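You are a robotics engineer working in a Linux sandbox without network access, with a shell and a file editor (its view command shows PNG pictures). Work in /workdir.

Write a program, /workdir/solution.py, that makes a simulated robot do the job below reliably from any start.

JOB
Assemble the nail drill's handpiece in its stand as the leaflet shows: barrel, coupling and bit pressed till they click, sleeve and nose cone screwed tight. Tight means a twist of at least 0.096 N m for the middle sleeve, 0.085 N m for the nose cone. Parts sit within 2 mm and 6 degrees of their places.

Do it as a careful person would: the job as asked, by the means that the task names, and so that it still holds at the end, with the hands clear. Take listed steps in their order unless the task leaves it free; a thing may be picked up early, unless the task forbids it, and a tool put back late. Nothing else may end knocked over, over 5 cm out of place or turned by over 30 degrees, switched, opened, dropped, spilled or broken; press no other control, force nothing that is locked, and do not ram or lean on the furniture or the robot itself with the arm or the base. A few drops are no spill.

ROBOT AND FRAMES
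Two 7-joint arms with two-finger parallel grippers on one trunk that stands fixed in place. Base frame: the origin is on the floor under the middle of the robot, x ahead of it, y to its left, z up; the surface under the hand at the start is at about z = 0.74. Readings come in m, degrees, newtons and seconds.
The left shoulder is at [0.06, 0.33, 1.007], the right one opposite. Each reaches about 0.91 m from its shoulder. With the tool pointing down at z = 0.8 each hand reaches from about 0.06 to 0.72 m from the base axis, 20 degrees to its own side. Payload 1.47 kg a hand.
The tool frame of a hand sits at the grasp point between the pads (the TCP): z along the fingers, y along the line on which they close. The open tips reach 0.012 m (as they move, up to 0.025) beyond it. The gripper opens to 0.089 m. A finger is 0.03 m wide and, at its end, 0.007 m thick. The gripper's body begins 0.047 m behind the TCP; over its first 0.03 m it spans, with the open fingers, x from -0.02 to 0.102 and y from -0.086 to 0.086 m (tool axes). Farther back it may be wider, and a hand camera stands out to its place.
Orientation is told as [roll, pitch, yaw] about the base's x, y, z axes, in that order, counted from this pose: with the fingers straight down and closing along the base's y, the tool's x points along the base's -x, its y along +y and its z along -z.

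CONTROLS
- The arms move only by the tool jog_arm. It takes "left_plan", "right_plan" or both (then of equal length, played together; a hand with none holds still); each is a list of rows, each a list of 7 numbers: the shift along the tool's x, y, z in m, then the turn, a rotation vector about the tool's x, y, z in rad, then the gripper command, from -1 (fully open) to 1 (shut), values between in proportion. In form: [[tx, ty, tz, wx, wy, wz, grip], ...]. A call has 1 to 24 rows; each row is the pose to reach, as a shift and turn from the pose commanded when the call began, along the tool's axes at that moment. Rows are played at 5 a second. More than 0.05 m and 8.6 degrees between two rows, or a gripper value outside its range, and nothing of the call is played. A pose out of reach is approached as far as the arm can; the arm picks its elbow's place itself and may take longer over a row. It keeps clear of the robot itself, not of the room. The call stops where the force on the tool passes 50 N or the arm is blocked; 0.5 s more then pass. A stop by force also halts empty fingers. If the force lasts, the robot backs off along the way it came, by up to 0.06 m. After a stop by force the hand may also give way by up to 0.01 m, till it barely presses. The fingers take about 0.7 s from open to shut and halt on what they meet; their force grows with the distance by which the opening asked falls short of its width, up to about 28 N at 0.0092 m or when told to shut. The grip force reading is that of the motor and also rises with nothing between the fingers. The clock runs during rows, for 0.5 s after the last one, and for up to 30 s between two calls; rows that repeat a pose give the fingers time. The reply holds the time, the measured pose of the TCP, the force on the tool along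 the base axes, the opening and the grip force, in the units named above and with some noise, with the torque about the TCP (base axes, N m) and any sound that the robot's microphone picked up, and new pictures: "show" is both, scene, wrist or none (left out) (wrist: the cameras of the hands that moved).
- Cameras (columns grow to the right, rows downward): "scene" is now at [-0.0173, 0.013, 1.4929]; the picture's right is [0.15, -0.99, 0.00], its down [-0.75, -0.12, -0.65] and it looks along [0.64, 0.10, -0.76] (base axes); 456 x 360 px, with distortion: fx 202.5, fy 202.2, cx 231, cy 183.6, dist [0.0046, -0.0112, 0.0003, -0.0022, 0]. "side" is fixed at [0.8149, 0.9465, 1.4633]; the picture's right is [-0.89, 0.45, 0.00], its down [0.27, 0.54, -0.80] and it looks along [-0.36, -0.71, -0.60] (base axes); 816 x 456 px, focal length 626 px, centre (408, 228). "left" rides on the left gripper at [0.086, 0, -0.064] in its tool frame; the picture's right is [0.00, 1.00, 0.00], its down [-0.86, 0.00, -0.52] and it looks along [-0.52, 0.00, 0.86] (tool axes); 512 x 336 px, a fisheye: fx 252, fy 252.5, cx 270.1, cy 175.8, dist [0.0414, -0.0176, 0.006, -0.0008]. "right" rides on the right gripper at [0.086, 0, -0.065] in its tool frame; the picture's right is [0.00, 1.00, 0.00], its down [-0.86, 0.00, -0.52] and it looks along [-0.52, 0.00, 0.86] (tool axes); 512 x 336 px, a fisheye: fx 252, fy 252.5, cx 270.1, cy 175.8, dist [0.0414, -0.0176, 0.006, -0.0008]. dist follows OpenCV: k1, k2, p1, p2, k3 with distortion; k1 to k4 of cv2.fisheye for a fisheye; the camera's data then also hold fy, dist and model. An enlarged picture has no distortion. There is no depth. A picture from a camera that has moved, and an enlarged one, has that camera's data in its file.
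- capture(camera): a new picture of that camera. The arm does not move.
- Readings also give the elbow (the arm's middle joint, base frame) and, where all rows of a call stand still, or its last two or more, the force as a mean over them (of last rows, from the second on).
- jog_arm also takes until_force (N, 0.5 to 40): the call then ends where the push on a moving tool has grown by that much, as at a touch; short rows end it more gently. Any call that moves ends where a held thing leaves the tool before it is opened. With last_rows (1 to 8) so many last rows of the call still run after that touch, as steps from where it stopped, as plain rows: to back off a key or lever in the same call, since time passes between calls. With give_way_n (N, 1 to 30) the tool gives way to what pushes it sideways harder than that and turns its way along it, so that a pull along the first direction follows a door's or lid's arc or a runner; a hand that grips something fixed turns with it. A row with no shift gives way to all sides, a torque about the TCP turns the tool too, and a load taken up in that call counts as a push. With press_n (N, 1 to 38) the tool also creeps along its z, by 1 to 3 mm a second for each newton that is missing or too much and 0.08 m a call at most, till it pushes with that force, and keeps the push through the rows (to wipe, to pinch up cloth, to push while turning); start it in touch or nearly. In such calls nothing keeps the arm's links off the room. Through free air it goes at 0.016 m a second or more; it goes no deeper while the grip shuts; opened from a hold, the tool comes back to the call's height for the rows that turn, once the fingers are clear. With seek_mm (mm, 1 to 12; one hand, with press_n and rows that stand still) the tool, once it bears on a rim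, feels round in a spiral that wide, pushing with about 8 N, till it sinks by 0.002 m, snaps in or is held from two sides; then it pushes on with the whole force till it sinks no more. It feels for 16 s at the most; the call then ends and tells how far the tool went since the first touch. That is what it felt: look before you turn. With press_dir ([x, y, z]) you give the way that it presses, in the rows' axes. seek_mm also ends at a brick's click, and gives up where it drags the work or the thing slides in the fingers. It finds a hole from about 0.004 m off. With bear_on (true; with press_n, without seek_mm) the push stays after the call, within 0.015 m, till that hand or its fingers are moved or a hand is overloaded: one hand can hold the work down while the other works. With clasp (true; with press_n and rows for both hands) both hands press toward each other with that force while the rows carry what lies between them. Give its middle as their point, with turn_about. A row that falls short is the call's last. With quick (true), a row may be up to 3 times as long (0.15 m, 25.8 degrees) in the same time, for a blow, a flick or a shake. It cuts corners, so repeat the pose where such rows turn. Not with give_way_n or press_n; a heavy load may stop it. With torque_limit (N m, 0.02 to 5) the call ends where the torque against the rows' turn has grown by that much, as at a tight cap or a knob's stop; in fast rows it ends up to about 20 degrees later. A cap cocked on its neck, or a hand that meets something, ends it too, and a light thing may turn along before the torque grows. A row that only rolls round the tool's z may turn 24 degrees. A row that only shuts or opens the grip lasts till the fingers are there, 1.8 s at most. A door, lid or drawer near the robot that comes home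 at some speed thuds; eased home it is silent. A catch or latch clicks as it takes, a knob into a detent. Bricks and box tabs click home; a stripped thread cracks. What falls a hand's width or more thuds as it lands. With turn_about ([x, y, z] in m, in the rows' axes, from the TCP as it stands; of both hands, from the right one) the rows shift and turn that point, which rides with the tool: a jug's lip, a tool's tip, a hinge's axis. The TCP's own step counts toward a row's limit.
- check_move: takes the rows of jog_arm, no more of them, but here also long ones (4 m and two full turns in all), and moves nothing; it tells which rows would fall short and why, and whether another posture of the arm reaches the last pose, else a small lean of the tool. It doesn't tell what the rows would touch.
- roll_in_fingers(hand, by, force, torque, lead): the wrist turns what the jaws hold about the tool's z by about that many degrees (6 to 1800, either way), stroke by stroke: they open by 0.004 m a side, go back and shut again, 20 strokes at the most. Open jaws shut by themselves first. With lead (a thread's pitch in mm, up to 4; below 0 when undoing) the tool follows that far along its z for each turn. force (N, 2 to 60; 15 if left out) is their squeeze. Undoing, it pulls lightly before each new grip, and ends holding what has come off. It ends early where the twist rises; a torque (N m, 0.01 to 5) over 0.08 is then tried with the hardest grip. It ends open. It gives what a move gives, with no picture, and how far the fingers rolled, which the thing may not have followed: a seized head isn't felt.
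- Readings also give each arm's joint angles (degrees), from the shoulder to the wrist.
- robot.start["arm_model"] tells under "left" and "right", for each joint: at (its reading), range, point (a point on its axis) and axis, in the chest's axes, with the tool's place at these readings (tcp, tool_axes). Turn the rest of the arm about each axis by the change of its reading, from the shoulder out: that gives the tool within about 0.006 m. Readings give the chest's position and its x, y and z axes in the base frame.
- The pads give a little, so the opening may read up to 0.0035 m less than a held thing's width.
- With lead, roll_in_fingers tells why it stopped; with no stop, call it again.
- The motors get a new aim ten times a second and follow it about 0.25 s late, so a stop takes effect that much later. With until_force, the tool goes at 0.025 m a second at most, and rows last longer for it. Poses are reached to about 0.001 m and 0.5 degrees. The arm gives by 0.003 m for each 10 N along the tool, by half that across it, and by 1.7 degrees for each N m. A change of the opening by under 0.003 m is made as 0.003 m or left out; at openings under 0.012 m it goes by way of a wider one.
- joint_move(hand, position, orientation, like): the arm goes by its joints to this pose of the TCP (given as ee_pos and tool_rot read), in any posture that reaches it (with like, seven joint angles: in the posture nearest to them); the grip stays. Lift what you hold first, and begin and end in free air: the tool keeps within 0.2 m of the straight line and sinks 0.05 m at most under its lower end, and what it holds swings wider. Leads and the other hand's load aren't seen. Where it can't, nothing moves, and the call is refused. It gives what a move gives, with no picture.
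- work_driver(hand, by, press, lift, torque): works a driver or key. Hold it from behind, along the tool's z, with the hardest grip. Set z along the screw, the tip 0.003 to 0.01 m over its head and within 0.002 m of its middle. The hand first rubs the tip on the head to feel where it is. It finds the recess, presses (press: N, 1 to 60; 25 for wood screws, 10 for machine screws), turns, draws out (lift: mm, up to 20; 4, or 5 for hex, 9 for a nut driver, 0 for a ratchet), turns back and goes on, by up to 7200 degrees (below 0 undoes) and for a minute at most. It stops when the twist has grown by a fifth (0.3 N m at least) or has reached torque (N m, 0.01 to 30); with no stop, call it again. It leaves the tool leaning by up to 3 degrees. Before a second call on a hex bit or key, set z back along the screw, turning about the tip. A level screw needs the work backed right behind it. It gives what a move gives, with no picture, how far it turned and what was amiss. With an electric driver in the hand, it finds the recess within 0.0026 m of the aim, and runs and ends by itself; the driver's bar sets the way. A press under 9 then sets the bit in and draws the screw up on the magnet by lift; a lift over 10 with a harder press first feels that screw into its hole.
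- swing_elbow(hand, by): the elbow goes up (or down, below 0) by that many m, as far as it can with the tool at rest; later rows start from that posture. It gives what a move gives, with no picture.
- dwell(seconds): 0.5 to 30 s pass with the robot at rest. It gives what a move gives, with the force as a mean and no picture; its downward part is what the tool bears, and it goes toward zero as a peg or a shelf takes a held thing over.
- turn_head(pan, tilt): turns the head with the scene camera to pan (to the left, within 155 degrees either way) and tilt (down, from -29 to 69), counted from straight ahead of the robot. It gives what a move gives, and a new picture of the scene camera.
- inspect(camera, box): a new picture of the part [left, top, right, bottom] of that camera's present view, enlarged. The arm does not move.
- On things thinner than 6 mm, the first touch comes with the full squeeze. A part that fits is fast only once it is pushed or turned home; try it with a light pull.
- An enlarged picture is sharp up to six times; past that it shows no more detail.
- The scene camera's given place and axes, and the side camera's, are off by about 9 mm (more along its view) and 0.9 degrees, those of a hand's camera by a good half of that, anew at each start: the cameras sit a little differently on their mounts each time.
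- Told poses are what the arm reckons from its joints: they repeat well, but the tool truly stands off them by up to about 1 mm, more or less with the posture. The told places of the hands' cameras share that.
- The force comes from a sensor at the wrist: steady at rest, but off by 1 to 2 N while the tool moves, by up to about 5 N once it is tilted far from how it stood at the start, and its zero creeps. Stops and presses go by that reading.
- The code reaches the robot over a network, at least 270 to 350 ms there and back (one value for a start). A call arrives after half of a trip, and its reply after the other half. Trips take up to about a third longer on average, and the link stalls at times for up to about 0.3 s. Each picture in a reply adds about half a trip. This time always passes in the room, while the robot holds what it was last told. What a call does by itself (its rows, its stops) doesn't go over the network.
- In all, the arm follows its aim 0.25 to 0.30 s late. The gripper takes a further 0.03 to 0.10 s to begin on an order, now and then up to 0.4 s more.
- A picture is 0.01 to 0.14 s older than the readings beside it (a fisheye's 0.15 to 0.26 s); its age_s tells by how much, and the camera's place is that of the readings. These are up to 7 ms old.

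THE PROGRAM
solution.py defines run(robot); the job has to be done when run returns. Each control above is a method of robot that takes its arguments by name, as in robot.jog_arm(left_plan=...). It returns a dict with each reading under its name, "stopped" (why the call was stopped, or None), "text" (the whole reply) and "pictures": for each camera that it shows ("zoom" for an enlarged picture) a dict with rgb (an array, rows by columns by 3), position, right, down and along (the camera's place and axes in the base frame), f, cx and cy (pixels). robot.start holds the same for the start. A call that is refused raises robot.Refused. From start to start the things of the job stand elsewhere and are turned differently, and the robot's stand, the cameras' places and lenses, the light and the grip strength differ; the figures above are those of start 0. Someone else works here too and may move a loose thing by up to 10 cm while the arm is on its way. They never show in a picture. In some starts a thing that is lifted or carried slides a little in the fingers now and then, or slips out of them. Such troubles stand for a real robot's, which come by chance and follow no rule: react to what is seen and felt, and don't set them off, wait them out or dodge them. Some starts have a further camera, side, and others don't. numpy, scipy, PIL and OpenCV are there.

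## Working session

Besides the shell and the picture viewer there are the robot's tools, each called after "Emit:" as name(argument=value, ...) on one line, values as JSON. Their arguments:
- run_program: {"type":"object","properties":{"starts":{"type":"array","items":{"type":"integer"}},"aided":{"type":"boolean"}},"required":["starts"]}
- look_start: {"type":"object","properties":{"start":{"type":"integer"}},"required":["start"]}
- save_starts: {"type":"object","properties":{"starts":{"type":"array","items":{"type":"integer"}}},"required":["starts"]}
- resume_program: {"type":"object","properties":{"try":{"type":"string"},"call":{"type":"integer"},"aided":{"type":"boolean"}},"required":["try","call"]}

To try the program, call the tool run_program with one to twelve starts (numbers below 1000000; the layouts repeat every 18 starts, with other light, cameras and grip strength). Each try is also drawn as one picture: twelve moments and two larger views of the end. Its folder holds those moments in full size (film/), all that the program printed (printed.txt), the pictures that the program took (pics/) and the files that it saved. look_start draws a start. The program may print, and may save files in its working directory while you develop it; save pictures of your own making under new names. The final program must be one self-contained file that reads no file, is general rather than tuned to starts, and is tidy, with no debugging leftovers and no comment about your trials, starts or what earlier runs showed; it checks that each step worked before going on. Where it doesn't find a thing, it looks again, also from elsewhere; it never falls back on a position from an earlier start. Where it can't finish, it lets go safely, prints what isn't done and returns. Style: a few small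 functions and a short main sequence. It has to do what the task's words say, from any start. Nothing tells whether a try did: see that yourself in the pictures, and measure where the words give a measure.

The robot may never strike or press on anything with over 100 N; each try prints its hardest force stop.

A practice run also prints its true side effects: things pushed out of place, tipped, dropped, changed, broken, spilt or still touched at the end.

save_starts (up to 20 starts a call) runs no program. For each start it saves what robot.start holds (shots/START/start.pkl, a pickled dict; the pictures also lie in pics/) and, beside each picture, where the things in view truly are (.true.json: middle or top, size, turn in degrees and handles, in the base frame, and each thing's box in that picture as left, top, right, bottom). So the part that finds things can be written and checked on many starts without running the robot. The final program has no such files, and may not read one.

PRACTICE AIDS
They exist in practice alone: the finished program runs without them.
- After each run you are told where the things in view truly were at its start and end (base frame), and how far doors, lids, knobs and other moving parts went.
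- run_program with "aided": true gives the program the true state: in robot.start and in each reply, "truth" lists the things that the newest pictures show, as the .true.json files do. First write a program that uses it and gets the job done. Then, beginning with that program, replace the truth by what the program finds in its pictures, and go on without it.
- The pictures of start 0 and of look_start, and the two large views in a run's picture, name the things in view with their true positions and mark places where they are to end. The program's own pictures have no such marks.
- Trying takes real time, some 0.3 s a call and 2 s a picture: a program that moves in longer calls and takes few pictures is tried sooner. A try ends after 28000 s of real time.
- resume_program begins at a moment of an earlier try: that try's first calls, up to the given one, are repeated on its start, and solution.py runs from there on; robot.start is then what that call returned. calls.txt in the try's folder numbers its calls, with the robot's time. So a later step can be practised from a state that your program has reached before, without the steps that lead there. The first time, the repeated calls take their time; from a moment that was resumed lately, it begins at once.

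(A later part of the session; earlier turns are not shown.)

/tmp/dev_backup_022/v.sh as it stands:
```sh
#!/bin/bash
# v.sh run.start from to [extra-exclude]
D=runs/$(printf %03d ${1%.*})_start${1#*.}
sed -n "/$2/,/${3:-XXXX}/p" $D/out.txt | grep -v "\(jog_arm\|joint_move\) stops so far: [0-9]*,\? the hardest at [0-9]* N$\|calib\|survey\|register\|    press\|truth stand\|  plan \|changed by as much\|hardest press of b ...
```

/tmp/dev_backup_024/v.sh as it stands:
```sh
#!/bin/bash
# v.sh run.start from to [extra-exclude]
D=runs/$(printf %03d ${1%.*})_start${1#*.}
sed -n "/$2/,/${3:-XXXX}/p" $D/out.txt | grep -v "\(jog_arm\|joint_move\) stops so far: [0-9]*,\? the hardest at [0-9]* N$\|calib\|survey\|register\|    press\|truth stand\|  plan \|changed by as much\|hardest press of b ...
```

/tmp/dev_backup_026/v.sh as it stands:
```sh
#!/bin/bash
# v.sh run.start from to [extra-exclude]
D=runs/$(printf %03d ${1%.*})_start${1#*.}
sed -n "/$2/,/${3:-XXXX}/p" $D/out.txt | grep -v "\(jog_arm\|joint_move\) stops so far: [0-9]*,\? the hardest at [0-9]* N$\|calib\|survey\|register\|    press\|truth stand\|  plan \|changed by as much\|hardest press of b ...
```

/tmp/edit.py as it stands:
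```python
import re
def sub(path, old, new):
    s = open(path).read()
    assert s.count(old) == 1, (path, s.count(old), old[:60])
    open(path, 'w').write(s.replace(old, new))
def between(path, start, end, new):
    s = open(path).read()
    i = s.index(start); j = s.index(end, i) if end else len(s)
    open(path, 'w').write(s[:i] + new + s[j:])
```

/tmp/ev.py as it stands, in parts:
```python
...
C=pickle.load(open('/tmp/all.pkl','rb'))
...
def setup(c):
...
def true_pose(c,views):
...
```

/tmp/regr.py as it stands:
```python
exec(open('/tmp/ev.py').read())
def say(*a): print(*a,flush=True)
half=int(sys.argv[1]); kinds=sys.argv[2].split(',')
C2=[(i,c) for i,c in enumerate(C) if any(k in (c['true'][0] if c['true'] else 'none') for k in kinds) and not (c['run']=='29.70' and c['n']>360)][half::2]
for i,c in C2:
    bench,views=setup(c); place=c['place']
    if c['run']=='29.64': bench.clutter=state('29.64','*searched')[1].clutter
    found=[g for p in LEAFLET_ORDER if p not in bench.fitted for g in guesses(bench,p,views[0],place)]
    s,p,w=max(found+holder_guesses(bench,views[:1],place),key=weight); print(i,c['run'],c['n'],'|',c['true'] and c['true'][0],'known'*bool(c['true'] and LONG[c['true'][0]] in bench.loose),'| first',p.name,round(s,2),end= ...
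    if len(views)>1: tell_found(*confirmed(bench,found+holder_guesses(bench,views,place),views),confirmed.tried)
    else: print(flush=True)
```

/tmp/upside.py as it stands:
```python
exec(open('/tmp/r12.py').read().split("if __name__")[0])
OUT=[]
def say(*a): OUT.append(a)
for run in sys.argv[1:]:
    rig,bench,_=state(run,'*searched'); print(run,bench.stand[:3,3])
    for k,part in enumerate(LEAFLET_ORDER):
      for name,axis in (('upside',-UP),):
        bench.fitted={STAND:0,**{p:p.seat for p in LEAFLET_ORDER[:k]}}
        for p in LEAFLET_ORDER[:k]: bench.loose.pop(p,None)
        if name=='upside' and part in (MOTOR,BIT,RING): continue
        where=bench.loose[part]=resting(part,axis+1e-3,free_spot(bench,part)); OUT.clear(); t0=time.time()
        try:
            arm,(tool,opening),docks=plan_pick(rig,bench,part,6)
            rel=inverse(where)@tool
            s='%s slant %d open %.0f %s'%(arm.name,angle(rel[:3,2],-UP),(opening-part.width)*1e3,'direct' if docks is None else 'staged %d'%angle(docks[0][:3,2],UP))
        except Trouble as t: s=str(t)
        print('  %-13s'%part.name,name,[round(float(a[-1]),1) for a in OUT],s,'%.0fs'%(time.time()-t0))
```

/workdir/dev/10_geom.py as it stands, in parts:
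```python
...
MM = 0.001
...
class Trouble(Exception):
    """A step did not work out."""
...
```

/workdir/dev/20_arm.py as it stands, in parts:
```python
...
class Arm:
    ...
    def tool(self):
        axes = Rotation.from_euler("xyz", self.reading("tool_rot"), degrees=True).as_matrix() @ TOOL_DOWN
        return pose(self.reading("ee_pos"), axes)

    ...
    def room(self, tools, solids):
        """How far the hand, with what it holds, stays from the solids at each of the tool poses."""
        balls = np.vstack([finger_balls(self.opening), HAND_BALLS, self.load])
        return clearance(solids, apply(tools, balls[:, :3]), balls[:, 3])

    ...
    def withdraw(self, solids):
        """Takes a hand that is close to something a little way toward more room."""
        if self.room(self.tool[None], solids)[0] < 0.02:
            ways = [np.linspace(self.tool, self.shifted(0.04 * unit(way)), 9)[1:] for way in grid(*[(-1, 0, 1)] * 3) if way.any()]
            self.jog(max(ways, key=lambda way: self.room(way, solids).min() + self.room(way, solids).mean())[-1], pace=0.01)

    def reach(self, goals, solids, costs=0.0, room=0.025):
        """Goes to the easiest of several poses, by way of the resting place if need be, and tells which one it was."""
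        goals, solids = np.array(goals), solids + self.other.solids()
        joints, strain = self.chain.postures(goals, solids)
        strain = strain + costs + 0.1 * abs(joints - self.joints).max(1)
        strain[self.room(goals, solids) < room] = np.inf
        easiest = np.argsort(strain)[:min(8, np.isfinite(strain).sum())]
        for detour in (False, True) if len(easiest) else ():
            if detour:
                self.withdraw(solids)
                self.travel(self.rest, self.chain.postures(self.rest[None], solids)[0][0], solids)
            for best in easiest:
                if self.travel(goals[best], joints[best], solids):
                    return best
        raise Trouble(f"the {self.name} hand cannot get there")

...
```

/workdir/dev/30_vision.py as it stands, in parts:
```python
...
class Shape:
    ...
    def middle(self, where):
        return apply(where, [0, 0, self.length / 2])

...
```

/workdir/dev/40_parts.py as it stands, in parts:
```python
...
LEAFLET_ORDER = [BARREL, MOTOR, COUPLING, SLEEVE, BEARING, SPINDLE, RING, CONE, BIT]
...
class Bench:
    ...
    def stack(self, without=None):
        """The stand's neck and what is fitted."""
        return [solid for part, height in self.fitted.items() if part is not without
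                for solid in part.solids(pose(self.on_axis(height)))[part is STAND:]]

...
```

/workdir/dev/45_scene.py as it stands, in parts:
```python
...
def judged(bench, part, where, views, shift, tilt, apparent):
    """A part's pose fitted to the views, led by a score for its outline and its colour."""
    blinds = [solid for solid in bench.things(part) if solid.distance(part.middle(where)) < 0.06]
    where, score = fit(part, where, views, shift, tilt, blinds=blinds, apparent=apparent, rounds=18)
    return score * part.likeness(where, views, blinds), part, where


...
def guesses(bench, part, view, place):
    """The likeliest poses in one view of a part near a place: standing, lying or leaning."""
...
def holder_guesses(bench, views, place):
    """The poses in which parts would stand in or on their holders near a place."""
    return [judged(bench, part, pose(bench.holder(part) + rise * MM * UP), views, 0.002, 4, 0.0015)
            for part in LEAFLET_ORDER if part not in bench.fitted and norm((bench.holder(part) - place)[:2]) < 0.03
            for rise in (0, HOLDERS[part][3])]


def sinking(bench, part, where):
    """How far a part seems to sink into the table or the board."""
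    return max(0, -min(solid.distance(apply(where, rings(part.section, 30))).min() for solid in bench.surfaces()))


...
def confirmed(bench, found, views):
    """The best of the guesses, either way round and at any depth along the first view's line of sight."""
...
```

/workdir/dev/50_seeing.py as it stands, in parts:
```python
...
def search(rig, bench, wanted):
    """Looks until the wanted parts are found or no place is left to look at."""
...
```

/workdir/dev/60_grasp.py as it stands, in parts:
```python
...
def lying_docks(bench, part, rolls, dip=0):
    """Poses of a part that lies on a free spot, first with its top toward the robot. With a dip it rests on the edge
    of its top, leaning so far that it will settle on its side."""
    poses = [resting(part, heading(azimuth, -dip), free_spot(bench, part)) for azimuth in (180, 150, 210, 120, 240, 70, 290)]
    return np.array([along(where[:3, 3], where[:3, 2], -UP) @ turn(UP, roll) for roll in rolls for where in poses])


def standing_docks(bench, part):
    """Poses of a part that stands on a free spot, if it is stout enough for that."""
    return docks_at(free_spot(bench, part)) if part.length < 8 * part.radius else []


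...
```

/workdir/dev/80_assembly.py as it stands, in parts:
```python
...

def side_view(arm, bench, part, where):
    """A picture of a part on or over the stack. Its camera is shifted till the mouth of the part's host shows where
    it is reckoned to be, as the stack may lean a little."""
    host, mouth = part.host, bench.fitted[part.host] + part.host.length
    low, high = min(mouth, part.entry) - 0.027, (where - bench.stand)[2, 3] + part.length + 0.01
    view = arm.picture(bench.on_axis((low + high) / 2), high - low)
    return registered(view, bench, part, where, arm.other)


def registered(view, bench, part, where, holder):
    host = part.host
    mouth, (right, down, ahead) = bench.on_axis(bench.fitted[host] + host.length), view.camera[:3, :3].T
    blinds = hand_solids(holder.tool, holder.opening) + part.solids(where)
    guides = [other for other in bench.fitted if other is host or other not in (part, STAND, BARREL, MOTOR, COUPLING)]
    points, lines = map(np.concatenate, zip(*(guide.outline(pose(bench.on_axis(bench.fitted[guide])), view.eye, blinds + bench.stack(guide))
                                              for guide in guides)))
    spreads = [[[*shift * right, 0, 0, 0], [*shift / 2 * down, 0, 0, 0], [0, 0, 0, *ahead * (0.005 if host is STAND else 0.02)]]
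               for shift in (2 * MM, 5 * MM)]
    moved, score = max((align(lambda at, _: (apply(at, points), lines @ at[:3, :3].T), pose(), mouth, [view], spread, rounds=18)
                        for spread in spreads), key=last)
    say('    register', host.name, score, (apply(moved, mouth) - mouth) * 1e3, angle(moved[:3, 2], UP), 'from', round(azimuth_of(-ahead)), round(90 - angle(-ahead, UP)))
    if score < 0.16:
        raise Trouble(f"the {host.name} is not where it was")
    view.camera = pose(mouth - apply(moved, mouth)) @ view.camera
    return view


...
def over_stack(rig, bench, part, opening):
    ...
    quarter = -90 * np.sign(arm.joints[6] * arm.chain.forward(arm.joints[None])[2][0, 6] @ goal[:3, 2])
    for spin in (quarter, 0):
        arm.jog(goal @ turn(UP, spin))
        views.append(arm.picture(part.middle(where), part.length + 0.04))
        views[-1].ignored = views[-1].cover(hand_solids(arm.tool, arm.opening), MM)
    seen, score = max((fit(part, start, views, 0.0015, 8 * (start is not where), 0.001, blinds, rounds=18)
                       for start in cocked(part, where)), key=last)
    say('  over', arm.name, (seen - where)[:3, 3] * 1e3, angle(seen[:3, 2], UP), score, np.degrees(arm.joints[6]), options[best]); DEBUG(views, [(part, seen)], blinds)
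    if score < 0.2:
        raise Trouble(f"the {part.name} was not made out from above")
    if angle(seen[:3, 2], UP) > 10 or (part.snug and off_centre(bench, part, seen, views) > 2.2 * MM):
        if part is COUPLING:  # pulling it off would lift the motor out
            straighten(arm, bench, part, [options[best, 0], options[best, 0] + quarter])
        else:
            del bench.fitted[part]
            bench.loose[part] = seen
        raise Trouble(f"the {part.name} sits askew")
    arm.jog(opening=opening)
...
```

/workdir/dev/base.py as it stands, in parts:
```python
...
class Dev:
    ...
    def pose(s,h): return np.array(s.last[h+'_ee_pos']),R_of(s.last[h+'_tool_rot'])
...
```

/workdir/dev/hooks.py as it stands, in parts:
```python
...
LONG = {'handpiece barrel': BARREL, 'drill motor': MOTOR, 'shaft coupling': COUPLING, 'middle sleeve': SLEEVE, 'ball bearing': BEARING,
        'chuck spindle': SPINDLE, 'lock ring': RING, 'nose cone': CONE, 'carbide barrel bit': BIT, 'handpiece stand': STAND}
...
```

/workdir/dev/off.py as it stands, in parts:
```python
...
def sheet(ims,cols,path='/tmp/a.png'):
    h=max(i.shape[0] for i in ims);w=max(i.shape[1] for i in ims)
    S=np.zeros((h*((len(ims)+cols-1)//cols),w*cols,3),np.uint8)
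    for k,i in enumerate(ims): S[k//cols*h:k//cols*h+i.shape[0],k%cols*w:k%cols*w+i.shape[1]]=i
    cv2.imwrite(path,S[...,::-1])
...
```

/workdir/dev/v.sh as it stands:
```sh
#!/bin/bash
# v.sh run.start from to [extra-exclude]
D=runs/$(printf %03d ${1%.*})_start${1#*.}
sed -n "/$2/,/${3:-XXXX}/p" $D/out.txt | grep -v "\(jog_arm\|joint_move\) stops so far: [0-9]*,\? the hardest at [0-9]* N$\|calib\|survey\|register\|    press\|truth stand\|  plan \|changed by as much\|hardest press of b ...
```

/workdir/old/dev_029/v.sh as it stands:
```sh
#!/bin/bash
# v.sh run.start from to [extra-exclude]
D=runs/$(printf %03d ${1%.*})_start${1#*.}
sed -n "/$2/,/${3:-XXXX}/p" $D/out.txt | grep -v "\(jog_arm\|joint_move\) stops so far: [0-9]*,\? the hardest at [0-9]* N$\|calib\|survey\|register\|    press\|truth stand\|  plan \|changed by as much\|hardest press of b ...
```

```bash
cd /workdir && cat > /tmp/e.py <<'EOF'
exec(open('/tmp/edit.py').read())
between('dev/60_grasp.py','    stages = [','    best = (np.inf,)','''    stages = [(0, lying_docks(bench, part, (0, -25, 25)), 0, range(45, 136, 15)), (2, standing_docks(bench, part), 0, range(0, 46, 15)),
              (4, lying_docks(bench, part, (0, -25, 25), dip=17), 0, range(60, 151, 15)),
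              (9, lying_docks(bench, part, (0,), dip=8), 8 * MM, range(135, 171, 7))]
    routes += [(detour + extra, docks, (docks, 0.04, slack, slants)) for extra, docks, slack, slants in stages if len(docks)]
''')
EOF
python3 /tmp/e.py; python3 /tmp/upside.py 29.64; python3 /tmp/plans.py 29.66 29.70 | cut -c1-100
```

```text
29.64 [0.6017 0.0004 0.7519]
  barrel        upside [inf, inf, inf, inf, inf, inf, 3.3, 3.2] right slant 120 open 9 staged 107 8s
  coupling      upside [inf, inf, inf, inf, inf, inf, 5.6, 5.6] left slant 120 open 9 staged 107 7s
  middle sleeve upside [inf, inf, 5.6, 5.6, inf, inf] right slant 105 open 9 staged 90 5s
  bearing       upside [inf, inf, inf, inf, inf, inf, inf, inf, inf, inf] no way was found to take the bearing 6s
  spindle       upside [inf, inf, inf, inf, 4.3, 4.5] left slant 120 open 9 staged 107 5s
  nose cone     upside [inf, inf, inf, inf, inf, inf, 4.2, 4.1] right slant 120 open 9 staged 107 7s
29.66 [ 0.6836 -0.0542  0.7521]
  barrel        [4.1, 9.4] left slant 70 off -0.0 open 9 direct 4s [[inf, 0.7, 0.3], [0.4, 0.2, 0.1]
  motor         [3.6, inf] left slant 44 off 0.0 open 9 direct 5s 
  coupling      [5.5, 10.5] left slant 80 off 0.0 open 9 direct 6s [[inf, 1.0, 0.4], [0.4, 0.2, 0.1]
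  middle sleeve [4.7, inf] left slant 70 off 0.0 open 4 direct 6s [[inf, 2.8, 0.4], [0.5, 0.2, 0.1]]
  bearing       [inf, 6.4] right slant 0 off -0.0 open 9 direct 2s [[inf, 3.6, 0.4], [0.6, 0.2, 0.1]
  spindle       [3.3, 2.9] right slant 7 off 0.0 open 9 direct 5s 
  lock ring     [3.5, 3.5] left slant 29 off 0.0 open 9 direct 6s 
  nose cone     [4.4, 4.7] left slant 29 off -0.0 open 9 direct 5s [[inf, inf, 0.4], [0.7, 0.2, 0.1]
  bit           [3.0, 2.8] right slant 14 off -0.0 open 9 direct 5s [[inf, inf, 0.5], [2.8, 0.3, 0.1
29.70 [ 0.6018 -0.0002  0.7527]
  barrel        [3.9, 5.7] left slant 60 off -0.0 open 9 direct 4s [[0.2, 0.1, 0.2], [0.2, 0.1, 0.2]
  motor         [3.2, 5.0] left slant 0 off -0.0 open 9 direct 4s 
  coupling      [5.9, inf] left slant 90 off -0.0 open 9 direct 5s [[0.2, 0.1, 0.2], [0.2, 0.1, 0.2]
  middle sleeve [9.2, inf, 3.1, 3.5] left slant 120 off -0.0 open 9 staged 9s [[0.2, 0.1, 0.2], [0.2
  bearing       [7.0, 6.2] right slant 0 off -0.0 open 9 direct 2s [[0.2, 0.1, 0.1], [0.2, 0.1, 0.1]
  spindle       [3.2, 2.9] right slant 6 off 0.0 open 9 direct 5s 
  lock ring     [4.2, 3.4] right slant 7 off 0.0 open 9 direct 6s 
  nose cone     [5.5, 5.2] right slant 90 off 0.0 open 9 direct 4s [[0.2, 0.1, 0.1], [0.2, 0.1, 0.1]
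  bit           [3.0, 2.8] right slant 15 off 0.0 open 9 direct 5s [[0.3, 0.1, 0.1], [0.3, 0.1, 0.1]
```

```bash
cd /workdir && for r in 57 67 71; do W=130 dev/v.sh 29.$r "done lock ring" "lifted" | grep -v "plan\|at grasp\|closed\|lifted"| head -8; grep "found nose cone" runs/029_start$r/out.txt | awk '$6>0.2' | head -1 | cut -c1-130; done; W=130 dev/v.sh 29.66 "done middle" "done bearing" | tail -14;  W=130 dev/v.sh 29.68 "done barrel" "done motor" | tail -14
```

```text
== checkpoint 487 done lock ring t 1185.3
grasp right 0.034 [[0.162 -0.202 -0.966] [-0.004 0.005 0.031]] direct
last look 0.036 [1.353 -0.131 -0.000] 1.976
TROUBLE the nose cone is not where it was
truth nose cone [0.66 -0.141 0.763] yaw 41.0 tilt 0 [0.749 0.778]
examine right [0.673 -0.180 0.764] nose cone 0.187
#503 found nose cone 0.10 alt 0.12 flip 0.08 err 40.0 tilt 86/0 [0.677 -0.176 0.77] [-1.0 0.07 0.06]
examine right [0.663 -0.136 0.758] nose cone 0.308
 200     #59 found nose cone 0.31 alt 0.14 flip 0.13 err 1.3 tilt 0/0 [0.673, -0.181, 0.764] [0.01, -0.01, 1.0]
== checkpoint 527 done lock ring t 1230.6
grasp left 0.034 [[0.029 0.257 -0.966] [-0.001 -0.006 0.031]] direct
last look 0.037 [-2.247 -0.649 0.107] 1.068
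TROUBLE the nose cone is not where it was
truth nose cone [0.614 0.133 0.763] yaw 178.0 tilt 0 [0.749 0.778]
examine left [0.555 0.191 0.765] nose cone 0.202
#541 found nose cone 0.11 alt 0.12 flip 0.07 err 78.7 tilt 107/0 [0.569 0.197 0.77] [0.95 0.0 -0.3]
examine left [0.619 0.135 0.759] nose cone 0.345
 619     #100 found nose cone 0.32 alt 0.11 flip 0.07 err 1.2 tilt 0/0 [0.556, 0.192, 0.764] [-0.01, -0.0, 1.0]
== checkpoint 519 done lock ring t 1272.5
grasp left 0.034 [[0.078 -0.247 -0.966] [-0.002 0.006 0.031]] direct
last look 0.069 [0.133 0.043 0.019] 1.581
TROUBLE the nose cone is not where it was
truth nose cone [0.597 -0.137 0.763] yaw 164.0 tilt 0 [0.749 0.778]
examine right [0.582 -0.074 0.764] nose cone 0.241
#536 found bit 0.10 alt 0.10 flip 0.06 err 118.0 tilt 126/5 [0.578 -0.093 0.771] [-0.34 0.73 -0.6]
examine right [0.599 -0.139 0.758] nose cone 0.249
 317     #69 found nose cone 0.31 alt 0.12 flip 0.07 err 0.7 tilt 0/0 [0.582, -0.075, 0.764] [-0.01, 0.01, 1.0]
truth bearing [0.685 -0.054 0.888] yaw -62.0 tilt 2 [0.883 0.892]
measured [1.337 -0.540 131.7] tilt 2.651 0.457
truth bearing [0.684 -0.055 0.888] yaw -62.0 tilt 2 [0.883 0.892]
TROUBLE the left hand cannot get there
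truth bearing [0.684 -0.055 0.888] yaw -62.0 tilt 2 [0.883 0.892]
TROUBLE the left hand cannot get there
truth bearing [0.684 -0.055 0.888] yaw -62.0 tilt 2 [0.883 0.892]
over right [0.721 -1.056 0.264] 3.170 0.357 -5.9 [150.0 0.0]
off centre [0.502 -0.221] 0.397
#434 jog_arm stopped in row 1 (right hand): the arm was blocked; the commanded pose is now the measured one
released [0.462 0.222 2.24] [1.407 0.627 24.5]
measured [0.211 -0.299 130.2] tilt 0.748 0.406
truth bearing [0.685 -0.054 0.886] yaw -62.0 tilt 1 [0.882 0.89]
== checkpoint 439 done bearing t 1074.6
held [2.778 -1.511 1.201] tilt 0.863 score [0.5 0.5 0.5 0.5] off [4.353 0.020]
poised [-0.367 -0.216 77.4] [-0.3 -0.4 -0.7]
lowered to [0.172 -0.232 28.7] [1.2 -0.8 1.0]
truth motor [0.609 0.106 0.815] yaw 22.0 tilt 1 [0.78 0.85]
measured [0.841 -1.045 29.0] tilt 2.182 0.274
truth motor [0.609 0.106 0.815] yaw 22.0 tilt 1 [0.78 0.85]
over left [-2.722 0.857 0.230] 0.0 0.194 -6.3 [210.0 0.0]
TROUBLE the motor was not made out from above
truth motor [0.609 0.106 0.815] yaw 22.0 tilt 1 [0.78 0.85]
over left [-1.578 0.318 -1.276] 0.0 0.231 -6.3 [210.0 0.0]
released [9.156 -4.828 34.8] [1.268 -1.166 24.4]
measured [-0.736 -1.904 26.3] tilt 0.117 0.411
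truth motor [0.61 0.105 0.813] yaw 22.0 tilt 0 [0.779 0.848]
== checkpoint 244 done motor t 581.1
```

```bash
cd /workdir && cat > /tmp/e.py <<'EOF'
exec(open('/tmp/edit.py').read())
between('dev/60_grasp.py','    stages = [','    best = (np.inf,)','''    stages = [(0, lying_docks(bench, part, (0, -25, 25)), range(45, 136, 15)), (2, standing_docks(bench, part), range(0, 46, 15)),
              (4, lying_docks(bench, part, (0, -25, 25), dip=17), range(60, 151, 15))]
    routes += [(detour + extra, docks, (docks, 0.04, 0, slants)) for extra, docks, slants in stages if len(docks)]
''')
EOF
python3 /tmp/e.py; cat /tmp/r30.py; for d in runs/029_start*; do grep "  over " $d/out.txt | sed -E 's/.*\] ([0-9.]+) ([0-9.]+) .*/\2/' | awk '{printf "%.2f ", $1}'; echo; done; sed -n '372,392p' runs/029_start66/calls.txt | tr '\n' ';'
```

```text
exec(open('/tmp/r12.py').read().split("if __name__")[0])
rig,bench,_=state('26.30','*done_middle_sleeve'); L=load('26.30'); J=pickle.load(open(rundir('26.30')+'/jogs.pkl','rb'))
e=[e for e in L if e['tag']=='measure bearing'][0]; print(e['n'],e['cam'])
bench.loose.pop(BEARING); bench.fitted[BEARING]=0.131
j=[x for x in J if x[1]<=e['n'] and x[0]=='right'][-1]; setq(rig,rig.right,j[9]); rig.readings['right_width']=e['widths']['right']; rig.readings['left_width']=e['widths']['left']
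a=rig.left; S=bench.solids()+a.other.solids()
q,st=a.chain.postures(e['tools']['left'][None],S); print(np.degrees(q).round(),st,e['tools']['left'][:3,2:].T); 
jl=[x for x in J if x[1]<=e['n'] and x[0]=='left'][-1]; print(jl[1],np.degrees(jl[9]).round())
setq(rig,a,q[0])
ends=np.array([a.tool,a.rest]); jr=a.chain.postures(a.rest[None],S)[0][0]; print(np.degrees(jr).round())
for up, back in ((0, 0), (0.04, 0), (0.09, 0.02), (0.04, 0.05), (0.15, 0.06), (0.09, 0.1), (0.22, 0.1), (0.15, 0.17), (0.26, 0.25)):
    raised = ends.copy()
    raised[:, 2, 3] = np.maximum(ends[:, 2, 3], ends[:, 2, 3].min() + up)
    raised[:, 0, 3] -= np.clip(ends[:, 0, 3] - 0.4, 0, back)
    postures, reached = a.chain.solve(raised, np.array([a.joints, jr]))
    path = np.linspace(*postures, 30)
    rises = np.concatenate([np.linspace(end, top, 8) for end, top in zip(ends, raised)])
    print(up,back,reached,a.room(a.chain.forward(path)[0], S).min(),clearance(S, *a.chain.balls(path)).min(),a.room(rises,S).min(),a.room(ends,S))
t=a.tool; a.withdraw(S); print((a.tool-t)[:3,3],a.room(a.tool[None],S)); park(a,bench); print(a.tool)
0.44 0.48 0.40 0.34 0.45 
0.45 0.36 0.41 0.41 0.42 
0.47 0.48 0.55 0.40 0.45 
0.30 0.29 0.31 0.32 0.27 
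0.32 0.37 0.46 0.49 0.39 
0.40 0.40 0.46 0.36 
0.34 0.45 0.44 0.36 0.44 
0.43 0.35 0.53 0.51 0.46 0.44 
0.35 0.19 0.23 0.38 0.34 0.31 0.31 0.29 
0.40 0.37 0.39 0.39 0.41 
0.38 0.19 0.20 0.21 
0.45 0.56 0.44 0.49 0.41 
372 951.8 s joint_move;373 952.1 s inspect;374 956.2 s joint_move;375 956.5 s inspect;376 958.5 s jog_arm;377 963.8 s joint_move;378 965.5 s jog_arm;379 965.8 s inspect;380 967.8 s jog_arm;381 971.4 s joint_move;382 975.0 s joint_move;383 976.7 s jog_arm;384 977.0 s inspect;385 978.8 s jog_arm;386 981.6 s joint_move;387 984.5 s joint_move;388 985.8 s jog_arm;389 986.2 s inspect;390 989.9 s joint_move;391 993.3 s joint_move;392 998.1 s joint_move;
```

```bash
cd /workdir && sed 's/26\.30/29.66/g' /tmp/r30.py > /tmp/r66.py; python3 /tmp/r66.py 2>&1 | cut -c1-200; grep -n -B4 -A3 "cannot get there" runs/029_start66/out.txt | cut -c1-150 | head -24;  sed -n '345,372p' runs/029_start66/calls.txt | tr '\n' ';'
```

```text
367 left
[[  39.   28.   18.  114. -107.   68.  -89.]] [1.6099] [[ 0.9636  0.1115 -0.2431]
 [ 0.551  -0.0693  0.9187]]
349 [  40.   28.   18.  114. -107.   68.  -89.]
[-18. -39.  -0. 145.  -0.  74. 162.]
0 0 [ True  True] 0.019731431679129136 0.03251386342779093 0.032264752045414236 [0.0323 0.2267]
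0.04 0 [ True  True] 0.0031958401865043173 0.03596771540190339 0.003195840186504137 [0.0323 0.2267]
0.09 0.02 [ True  True] 0.0028376008548960663 0.025869673817519694 0.00259560291252095 [0.0323 0.2267]
0.04 0.05 [ True  True] 0.00773010254609216 0.025704821968790738 0.004806045045143037 [0.0323 0.2267]
0.15 0.06 [ True  True] 0.007684845468125007 0.03128896312549035 0.0026910078090641304 [0.0323 0.2267]
0.09 0.1 [ True  True] 0.012629117150752905 0.034085045566332024 0.006333398089165609 [0.0323 0.2267]
0.22 0.1 [ True  True] 0.0024652721949438745 0.04066900013886982 -0.0041205121957284575 [0.0323 0.2267]
0.15 0.17 [ True  True] 0.014752125958209298 0.05779335891311944 0.00640244130264872 [0.0323 0.2267]
0.26 0.25 [ True  True] 0.014752125958209104 0.06275700860230352 0.002946229689091473 [0.0323 0.2267]
[0. 0. 0.] [0.0323]
Traceback (most recent call last):
  File "/tmp/r66.py", line 19, in <module>
    t=a.tool; a.withdraw(S); print((a.tool-t)[:3,3],a.room(a.tool[None],S)); park(a,bench); print(a.tool)
                                                                             ~~~~^^^^^^^^^
  File "/workdir/dev/50_seeing.py", line 8, in park
    arm.reach([arm.rest], bench.solids())
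    ~~~~~~~~~^^^^^^^^^^^^^^^^^^^^^^^^^^^^
  File "/workdir/dev/20_arm.py", line 268, in reach
    raise Trouble(f"the {self.name} hand cannot get there")
Trouble: the left hand cannot get there
198-2179     register middle sleeve 0.348 [-0.1074, -0.5126, -0.2627] 0.0993 from 164 -7
199-2179   measured [1.3376, -0.5407, 131.7952] tilt 2.6519 0.4577
200-2179    truth bearing [0.684, -0.055, 0.888] yaw -62.0 tilt 2 [0.883, 0.892]
201-2179    truth stand [0.684, -0.054, 0.772] yaw -165.0 tilt 0 [0.749, 0.795]
202:2179 TROUBLE the left hand cannot get there
203-2179    truth bearing [0.684, -0.055, 0.888] yaw -62.0 tilt 2 [0.883, 0.892]
204:2180 TROUBLE the left hand cannot get there
205-2180    truth bearing [0.684, -0.055, 0.888] yaw -62.0 tilt 2 [0.883, 0.892]
206-2193   calib left 0 70 [0.6837, -0.0541, 0.7518] 0.4253
207-2198   calib left 90 45 [0.6806, -0.0612, 0.7504] 0.6568
345 902.9 s jog_arm;346 905.0 s joint_move;347 907.1 s joint_move;348 909.3 s joint_move;349 911.0 s jog_arm;350 911.3 s inspect;351 913.2 s jog_arm;352 914.6 s jog_arm;353 915.6 s jog_arm;354 916.7 s jog_arm;355 918.0 s jog_arm;356 919.1 s jog_arm;357 920.3 s jog_arm;358 922.6 s jog_arm;359 928.3 s jog_arm;360 930.6 s jog_arm;361 931.7 s jog_arm;362 932.9 s jog_arm;363 934.0 s jog_arm;364 935.1 s jog_arm;365 936.6 s jog_arm;366 938.7 s jog_arm;367 939.0 s inspect;368 942.6 s joint_move;369 944.9 s joint_move;370 947.2 s joint_move;371 949.5 s joint_move;372 951.8 s joint_move;
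```

```bash
cd /workdir && cat > /tmp/e.py <<'EOF'
exec(open('/tmp/edit.py').read())
sub('dev/20_arm.py','if self.room(self.tool[None], solids)[0] < 0.02:','if self.room(self.tool[None], solids)[0] < 0.07:')
sub('dev/20_arm.py','for detour in (False, True) if len(easiest) else ():','for detour in (False, True, True) if len(easiest) else ():')
sub('dev/80_assembly.py','''    if score < 0.2:
        raise Trouble(f"the {part.name} was not made out from above")''','''    if score < 0.17:
        raise Trouble(f"the {part.name} was not made out from above")''')
sub('dev/80_assembly.py','''def side_view(arm, bench, part, where):
    """A picture of a part on or over the stack. Its camera is shifted till the mouth of the part's host shows where
    it is reckoned to be, as the stack may lean a little."""
    host, mouth = part.host, bench.fitted[part.host] + part.host.length
''','''def side_view(arm, bench, part, where):
    """A picture of a part on or over the stack, with the mouth of its host."""
    mouth = bench.fitted[part.host] + part.host.length
''')
sub('dev/80_assembly.py','''def registered(view, bench, part, where, holder):
''','''def registered(view, bench, part, where, holder):
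    """The view with its camera shifted till the mouth of a part's host shows where it is reckoned to be, as the stack
    may lean a little."""
''')
EOF
python3 /tmp/e.py; python3 /tmp/r66.py 2>&1 | tail -6 | cut -c1-200; W=130 dev/v.sh 29.68 "done middle" "done bearing" | tail -14; grep -A8 "sed" /dev/null; sed -n '/done middle/,/done bearing/p' runs/029_start68/out.txt | grep "    press" | cut -c1-100; W=130 dev/v.sh 29.61 "searched" "done barrel" | head -12;  W=130 dev/v.sh 29.69 "done nose" "done bit" | head -14
```

```text
0.26 0.25 [ True  True] 0.014752125958209104 0.06275700860230352 0.002946229689091473 [0.0323 0.2267]
[ 0.    0.   -0.04] [0.0588]
[[-1.    0.   -0.    0.33]
 [ 0.    1.   -0.    0.42]
 [ 0.   -0.   -1.    1.  ]
 [ 0.    0.    0.    1.  ]]
truth bearing [0.611 0.106 0.888] yaw -93.0 tilt 3 [0.884 0.893]
over left [-1.505 0.624 0.128] 3.132 0.309 -6.6 [210.0 0.0]
off centre [-1.582 1.354] 0.329
released [7.331 -3.107 28.9] [1.952 -0.507 23.3]
measured [-0.383 -1.65 130.0] tilt 2.585 0.432
truth bearing [0.611 0.105 0.886] yaw -93.0 tilt 3 [0.882 0.891]
TROUBLE the bearing is not home
truth bearing [0.611 0.105 0.886] yaw -93.0 tilt 3 [0.882 0.891]
over left [-1.165 0.413 0.503] 3.086 0.307 -5.4 [210.0 0.0]
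off centre [-1.308 1.124] 0.353
released [9.126 -3.860 35.5] [2.215 -0.317 23.8]
measured [-0.290 -1.427 129.8] tilt 1.496 0.442
truth bearing [0.611 0.105 0.886] yaw -93.0 tilt 1 [0.882 0.89]
== checkpoint 472 done bearing t 1087.8
2313     press [0.1523, -0.3077, 1.7793] [-0.1, 0.0, -0.5] 4.2832
2316     press [0.4523, -0.2077, 1.5793] [-1.2, -0.5, 4.7] 4.0832
2321     press [0.5523, -0.3077, 1.4793] [-1.7, 0.1, 8.0] 3.9832
2326     press [1.4523, -0.4077, 1.3793] [-1.9, 0.3, 11.7] 3.8832
2330     press [0.4523, -0.3077, 0.8793] [-1.1, -0.4, 15.7] 3.3832
2334     press [0.7523, -0.5077, 0.5793] [-1.0, -0.1, 18.5] 3.0832
2339     press [0.8523, -0.3077, 0.4793] [-1.0, -0.4, 23.5] 2.9832
2344     press [0.8523, -0.3077, 0.3793] [-1.0, -0.1, 25.6] 2.8832
2348     press [0.6523, -0.2077, 0.3793] [-1.1, 0.3, 27.9] 2.8832
2351     press [0.6523, -0.2077, 0.2793] [-1.6, 0.4, 30.3] 2.7832
2355     press [-0.2477, 0.1923, -0.1207] [-0.9, -0.4, 31.3] 2.3832
2359     press [0.1523, -0.1077, -0.1207] [-1.9, 0.6, 32.8] 2.3832
2362     press [0.3523, -0.0077, -0.5207] [-0.9, 0.5, 31.4] 1.9832
2366     press [0.2523, -0.1077, -1.1207] [-1.1, 0.9, 33.5] 1.3832
2370     press [0.2523, -0.1077, -1.1207] [-1.7, 0.3, 35.3] 1.3832
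2414     press [0.1151, 0.7826, 1.7312] [-0.2, -0.3, -0.8] 2.2832
2417     press [0.7151, -0.3174, 1.5312] [-0.9, 0.9, 4.1] 2.0832
2422     press [1.2151, -0.7174, 1.4312] [-1.9, 1.1, 8.0] 1.9832
2427     press [1.1151, -0.7174, 1.3312] [-0.5, 0.4, 10.7] 1.8832
2431     press [0.8151, -0.4174, 1.2312] [-0.2, 0.1, 15.5] 1.7832
2436     press [0.5151, -0.3174, 1.2312] [-0.2, 0.3, 19.3] 1.7832
2441     press [0.7151, -0.4174, 1.0312] [-0.4, 0.3, 23.9] 1.5832
2446     press [1.0151, -0.5174, 1.0312] [-1.8, 0.6, 27.7] 1.5832
2451     press [0.5151, -0.2174, 0.9312] [-1.3, 0.2, 31.2] 1.4832
2455     press [0.8151, -0.3174, 0.8312] [-2.1, 0.5, 35.2] 1.3832
2459     press [0.7151, -0.3174, 0.8312] [-1.3, 0.7, 37.4] 1.3832
2463     press [0.4151, -0.2174, 0.7312] [-0.3, 0.6, 38.3] 1.2832
2467     press [0.1151, -0.0174, 0.7312] [-0.9, 0.2, 39.2] 1.2832
2471     press [0.1151, -0.1174, 0.7312] [-1.5, 1.4, 40.7] 1.2832
2474     press [0.2151, -0.0174, 0.6312] [-1.8, 0.5, 41.9] 1.1832
2478     press [0.2151, -0.0174, 0.6312] [-2.6, 0.7, 43.5] 1.1832
== checkpoint 147 searched t 482.0
grasp left 0.035 [[-0.189 -0.92 -0.342] [0.004 0.021 0.052]] direct
last look 0.487 [0.322 0.595 -0.059] 0.263
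at grasp [-0.505 0.699 0.713] [0.7 -0.6 -0.5] None
closed 0.0 23.0 [0.8 -0.6 -0.6]
TROUBLE the fingers missed the barrel
truth barrel [0.603 0.426 0.753] yaw -123.0 tilt 90 [0.735 0.771]
examine left [0.657 0.350 0.755] spindle 0.200
examine left [0.585 0.438 0.758] barrel 0.413
#172 found barrel 0.37 alt 0.16 flip 0.24 err 0.6 tilt 90/90 [0.603 0.426 0.753] [0.85 -0.53 -0.0]
grasp left 0.035 [[-0.013 -0.866 -0.5] [0.0 0.018 0.054]] direct
last look 0.464 [-0.175 0.342 -0.391] 0.533
== checkpoint 555 done nose cone t 1459.3
grasp left 0.015 [[-0.19 0.982 0.0] [0.004 -0.018 0.033]] direct
last look 0.229 [-1.929 0.096 -0.040] 0.846
at grasp [0.103 -0.121 -0.064] [0.5 -0.5 -0.8] None
closed 0.0 22.4 [0.5 -0.5 -0.7]
TROUBLE the fingers missed the bit
truth bit [0.552 -0.187 0.769] yaw -90.0 tilt 6 [0.749 0.789]
examine left [0.588 0.297 0.756] bit 0.172
#569 found bit 0.07 alt 0.00 flip 0.08 err 480.2 tilt 177/6 [0.6 0.29 0.787] [-0.02 -0.04 -1.0]
examine right [0.552 -0.188 0.765] bit 0.526
#593 found bit 0.44 alt 0.00 flip 0.17 err 0.7 tilt 6/6 [0.553 -0.187 0.769] [-0.11 -0.0 0.99]
grasp left 0.015 [[0.01 -0.259 -0.966] [-0.0 0.006 0.046]] direct
last look 0.444 [0.239 -0.980 0.075] 0.618
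at grasp [-1.034 -0.058 0.441] [0.4 -0.6 -1.1] None
```

```bash
cd /workdir && sed -i "s/^    if c\['run'\]=='29.64'.*$//" /tmp/regr.py; (python3 /tmp/regr.py 0 ring,sleeve,barrel,motor,coupling,spindle > /tmp/rh0.txt 2>&1 &  python3 /tmp/regr.py 1 ring,sleeve,barrel,motor,coupling,spindle > /tmp/rh1.txt 2>&1 & wait); wc -l /tmp/rh?.txt
```

```text
Still running in the background as job /tmp/bash_jobs.1000/4d02a1bff675 (pid 4505).
```

```bash
cd /workdir && while pgrep -f regr.py >/dev/null; do sleep 5; [ $SECONDS -gt 500 ] && break; done; wc -l /tmp/rh?.txt; python3 - <<'EOF'
import re,collections
S=collections.defaultdict(list)
for l in sorted(open('/tmp/rh0.txt').readlines()+open('/tmp/rh1.txt').readlines()):
    m=re.search(r'found (.*?) ([0-9.]+) alt ([0-9.]+) flip ([0-9.]+) err ([0-9.]+) tilt (\d+)/(\d+)',l)
    if not m: continue
    if float(m[5])<3.5: S[m[1]].append(float(m[2]))
    elif float(m[2])>0.18: print(l[:150].strip())
for k,v in S.items(): print(k,len(v),sorted(v)[:5])
EOF
```

```text
  106 /tmp/rh0.txt
  106 /tmp/rh1.txt
  212 total
118 24.5 100 | middle sleeve known | first spindle 0.35     #121 found spindle 0.56 alt 0.17 flip 0.24 err 316.3 tilt 88/0 [0.691 0.148 0.755] [0.01 1
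122 24.5 145 | middle sleeve known | first bit 0.44     #121 found spindle 0.39 alt 0.18 flip 0.23 err 327.7 tilt 94/0 [0.691 0.159 0.755] [-0.02  1.
17 18.5 98 | middle sleeve known | first spindle 0.4     #119 found spindle 0.23 alt 0.13 flip 0.20 err 382.8 tilt 89/0 [0.69  0.215 0.753] [-0.   -1.
182 26.43 97 | drill motor known | first nose cone 0.29     #119 found spindle 0.21 alt 0.21 flip 0.15 err 449.2 tilt 74/0 [0.638 0.334 0.776] [0.96 0
22 18.5 348 | middle sleeve known | first spindle 0.27     #119 found spindle 0.21 alt 0.18 flip 0.20 err 312.8 tilt 89/0 [0.688 0.145 0.761] [-0.  1.
42 22.6 134 | carbide barrel bit  | first bit 0.49     #136 found bit 0.19 alt 0.12 flip 0.16 err 8.5 tilt 2/3 [ 0.551 -0.099  0.762] [-0.05 -0.01  1.
lock ring 23 [0.34, 0.37, 0.39, 0.39, 0.4]
bit 16 [0.36, 0.37, 0.41, 0.41, 0.42]
middle sleeve 21 [0.3, 0.34, 0.38, 0.41, 0.41]
barrel 29 [0.33, 0.33, 0.33, 0.35, 0.36]
coupling 45 [0.39, 0.41, 0.42, 0.43, 0.44]
motor 21 [0.38, 0.39, 0.4, 0.42, 0.44]
bearing 21 [0.3, 0.36, 0.36, 0.36, 0.38]
spindle 19 [0.34, 0.37, 0.39, 0.39, 0.4]
```

```bash
cd /workdir && cat > /tmp/fp.py <<'EOF'
exec(open('/tmp/ev.py').read())
import collections
def beyond(bench,part,where,views,k):
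    return max(judged(bench,part,where@pose([0,0,side*k*part.length]),views,0.0003,0.5,0.0005)[0] for side in (-1,1))
if sys.argv[1]=='f':
  for i in (118,122,17,182,22,36,71,97,121,158,235,289,293,303,369,381,273):
    c=C[i]; bench,views=setup(c); place=c['place']
    found=[g for p in LEAFLET_ORDER if p not in bench.fitted for g in guesses(bench,p,views[0],place)]
    s,p,w=confirmed(bench,found+holder_guesses(bench,views,place),views)
    print(i,p.name,round(s,2),[round(beyond(bench,p,w,views,k)/s,2) for k in (0.4,0.8)],'sink %.1f'%(sinking(bench,p,w)*1e3),p.middle(w).round(3),flush=True)
else:
  R=collections.defaultdict(list)
  for i,c in enumerate(C):
    if c['true'] and len(c['es'])==2 and not (c['run']=='29.70' and c['n']>360):
        bench,views=setup(c); p=LONG[c['true'][0]]
        if p in bench.loose: continue
        w,s=true_pose(c,views); s=judged(bench,p,w,views,0.0003,0.5,0.0005)[0]
        if s>0.22: R[p.name].append([round(beyond(bench,p,w,views,k)/s,2) for k in (0.4,0.8)]+[sinking(bench,p,w)*1e3])
  for k,v in R.items(): print(k,len(v),np.sort(v,0)[-4:].T.round(2).tolist())
EOF
python3 /tmp/fp.py f & python3 /tmp/fp.py t > /tmp/t.txt; wait; cat /tmp/t.txt
```

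```text
118 spindle 0.21 [np.float64(1.91), np.float64(0.53)] sink 2.0 [0.69  0.215 0.753]
122 spindle 0.15 [np.float64(1.41), np.float64(0.46)] sink 3.1 [0.692 0.213 0.759]
17 bit 0.16 [np.float64(0.61), np.float64(0.59)] sink 0.0 [0.7   0.216 0.77 ]
182 spindle 0.16 [np.float64(0.55), np.float64(0.38)] sink 0.0 [0.585 0.332 0.771]
22 spindle 0.21 [np.float64(0.56), np.float64(0.57)] sink 0.0 [0.688 0.145 0.761]
36 nose cone 0.17 [np.float64(0.3), 0.29] sink 0.0 [0.487 0.142 0.766]
71 spindle 0.18 [np.float64(0.89), np.float64(0.7)] sink 4.0 [0.539 0.06  0.748]
97 bit 0.2 [np.float64(0.84), np.float64(0.82)] sink 1.7 [0.721 0.282 0.743]
121 middle sleeve 0.12 [np.float64(1.04), np.float64(0.59)] sink 0.0 [0.829 0.234 0.764]
158 spindle 0.23 [np.float64(0.7), np.float64(0.66)] sink 3.2 [ 0.491 -0.028  0.749]
235 nose cone 0.16 [0.1, 0.24] sink 0.9 [0.487 0.104 0.766]
289 spindle 0.23 [np.float64(0.68), np.float64(0.48)] sink 4.5 [ 0.497 -0.036  0.743]
293 spindle 0.18 [np.float64(0.86), np.float64(0.87)] sink 2.4 [ 0.49  -0.018  0.749]
303 nose cone 0.2 [0.08, 0.13] sink 0.0 [ 0.527 -0.189  0.775]
369 bit 0.32 [np.float64(0.71), np.float64(0.67)] sink 0.0 [0.587 0.297 0.76 ]
381 spindle 0.13 [np.float64(1.04), np.float64(0.86)] sink 4.2 [0.494 0.206 0.746]
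273 nose cone 0.22 [0.36, 0.17] sink 1.0 [ 0.66  -0.31   0.751]
Still running in the background as job /tmp/bash_jobs.1000/1420256a2166 (pid 4840).
```

```bash
while pgrep -f fp.py >/dev/null && [ $SECONDS -lt 500 ] && [ ! -s /tmp/t.txt ]; do sleep 5; done; cat /tmp/t.txt; cd /workdir; cat > /tmp/fp2.py <<'EOF'
exec(open('/tmp/ev.py').read())
ims=[]
for i in (118,122,369,303):
    c=C[i]; bench,views=setup(c)
    for v in views:
        im=v.rgb.astype(np.uint8); im[v.ignored]=im[v.ignored]//2+np.array([0,0,100],np.uint8); ims.append(cv2.resize(im,(400,400)))
sheet(ims,4)
EOF
rm -f /tmp/a.png; python3 /tmp/fp2.py
```

```text
(no output)
```

View /tmp/a.png

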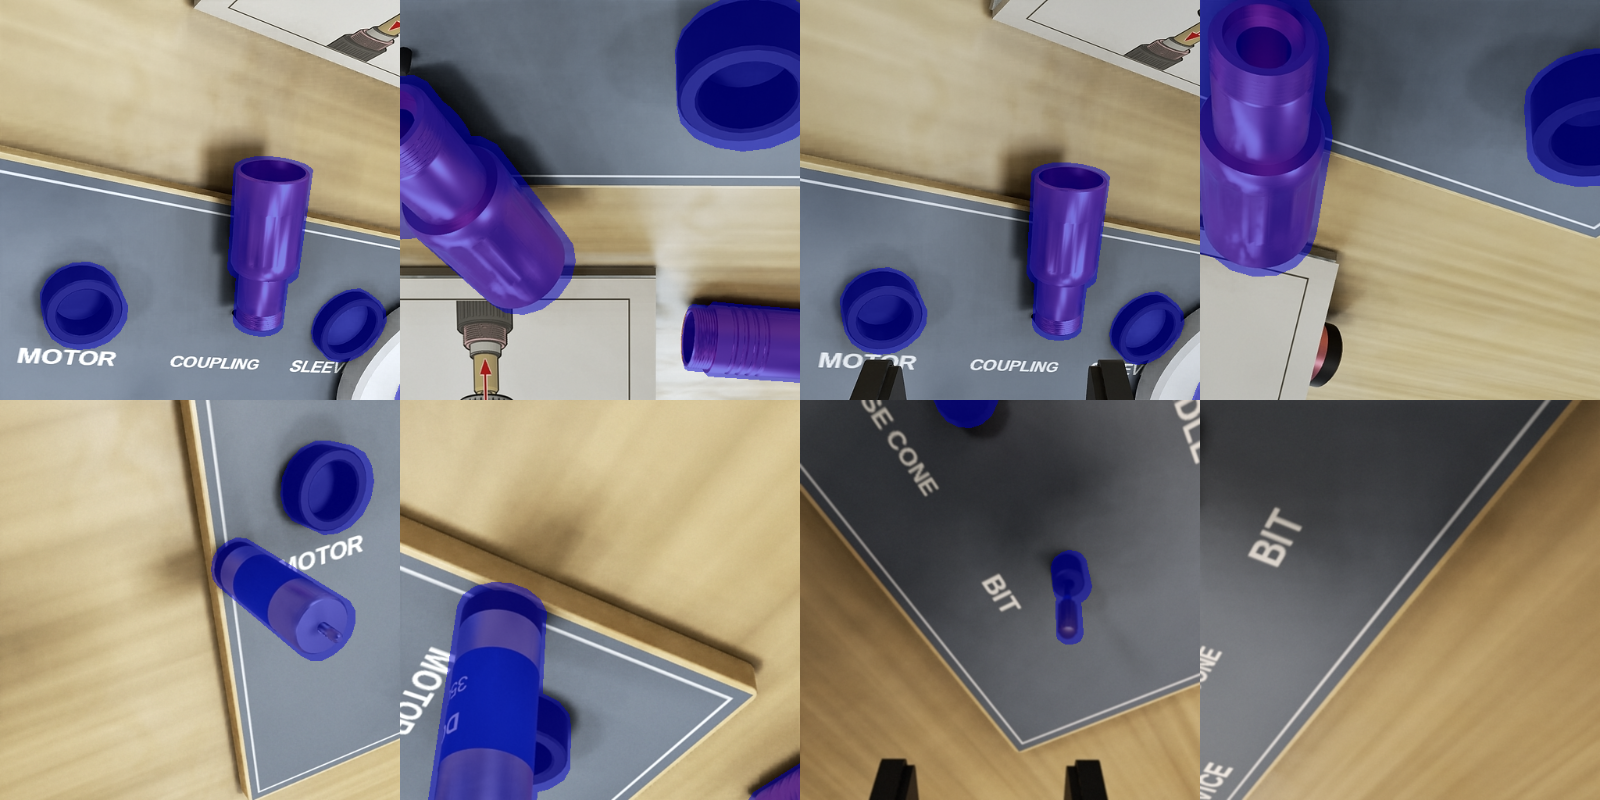

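```bash
ps aux | grep "python3" | grep -v grep | cut -c1-150; cat /tmp/t.txt; free -m
```

```text
               total        used        free      shared  buff/cache   available
Mem:            3984        1563        2108          13         548        2421
Swap:              0           0           0
```

```bash
wc -l /tmp/rh?.txt; kill -- -$(cat /tmp/bash_jobs.1000/4d02a1bff675/pid); for i in $(seq 100); do [ -s /tmp/t.txt ] && break; sleep 5; done; cat /tmp/t.txt
```

```text
  133 /tmp/rh0.txt
  132 /tmp/rh1.txt
  265 total
nose cone 54 [[0.27, 0.27, 0.27, 0.28], [0.12, 0.14, 0.19, 0.19], [1.34, 1.39, 1.6, 1.98]]
lock ring 29 [[0.29, 0.29, 0.31, 0.35], [0.17, 0.19, 0.21, 0.28], [0.98, 0.99, 1.26, 1.47]]
coupling 52 [[0.39, 0.41, 0.43, 0.44], [0.1, 0.1, 0.11, 0.15], [0.91, 1.15, 1.29, 1.42]]
motor 28 [[0.16, 0.17, 0.2, 0.2], [0.09, 0.09, 0.1, 0.11], [0.61, 0.64, 0.91, 0.99]]
barrel 36 [[0.33, 0.34, 0.38, 0.46], [0.09, 0.13, 0.17, 0.19], [0.92, 1.09, 1.32, 1.56]]
middle sleeve 28 [[0.23, 0.24, 0.24, 0.27], [0.04, 0.04, 0.05, 0.05], [1.04, 1.13, 1.35, 1.53]]
bearing 28 [[0.29, 0.3, 0.37, 0.39], [0.19, 0.2, 0.21, 0.21], [0.0, 0.0, 0.0, 0.0]]
spindle 25 [[0.07, 0.07, 0.07, 0.08], [0.02, 0.02, 0.02, 0.04], [0.16, 0.18, 0.47, 0.81]]
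bit 24 [[0.09, 0.09, 0.09, 0.09], [0.02, 0.02, 0.02, 0.03], [1.11, 1.23, 1.36, 1.6]]
```

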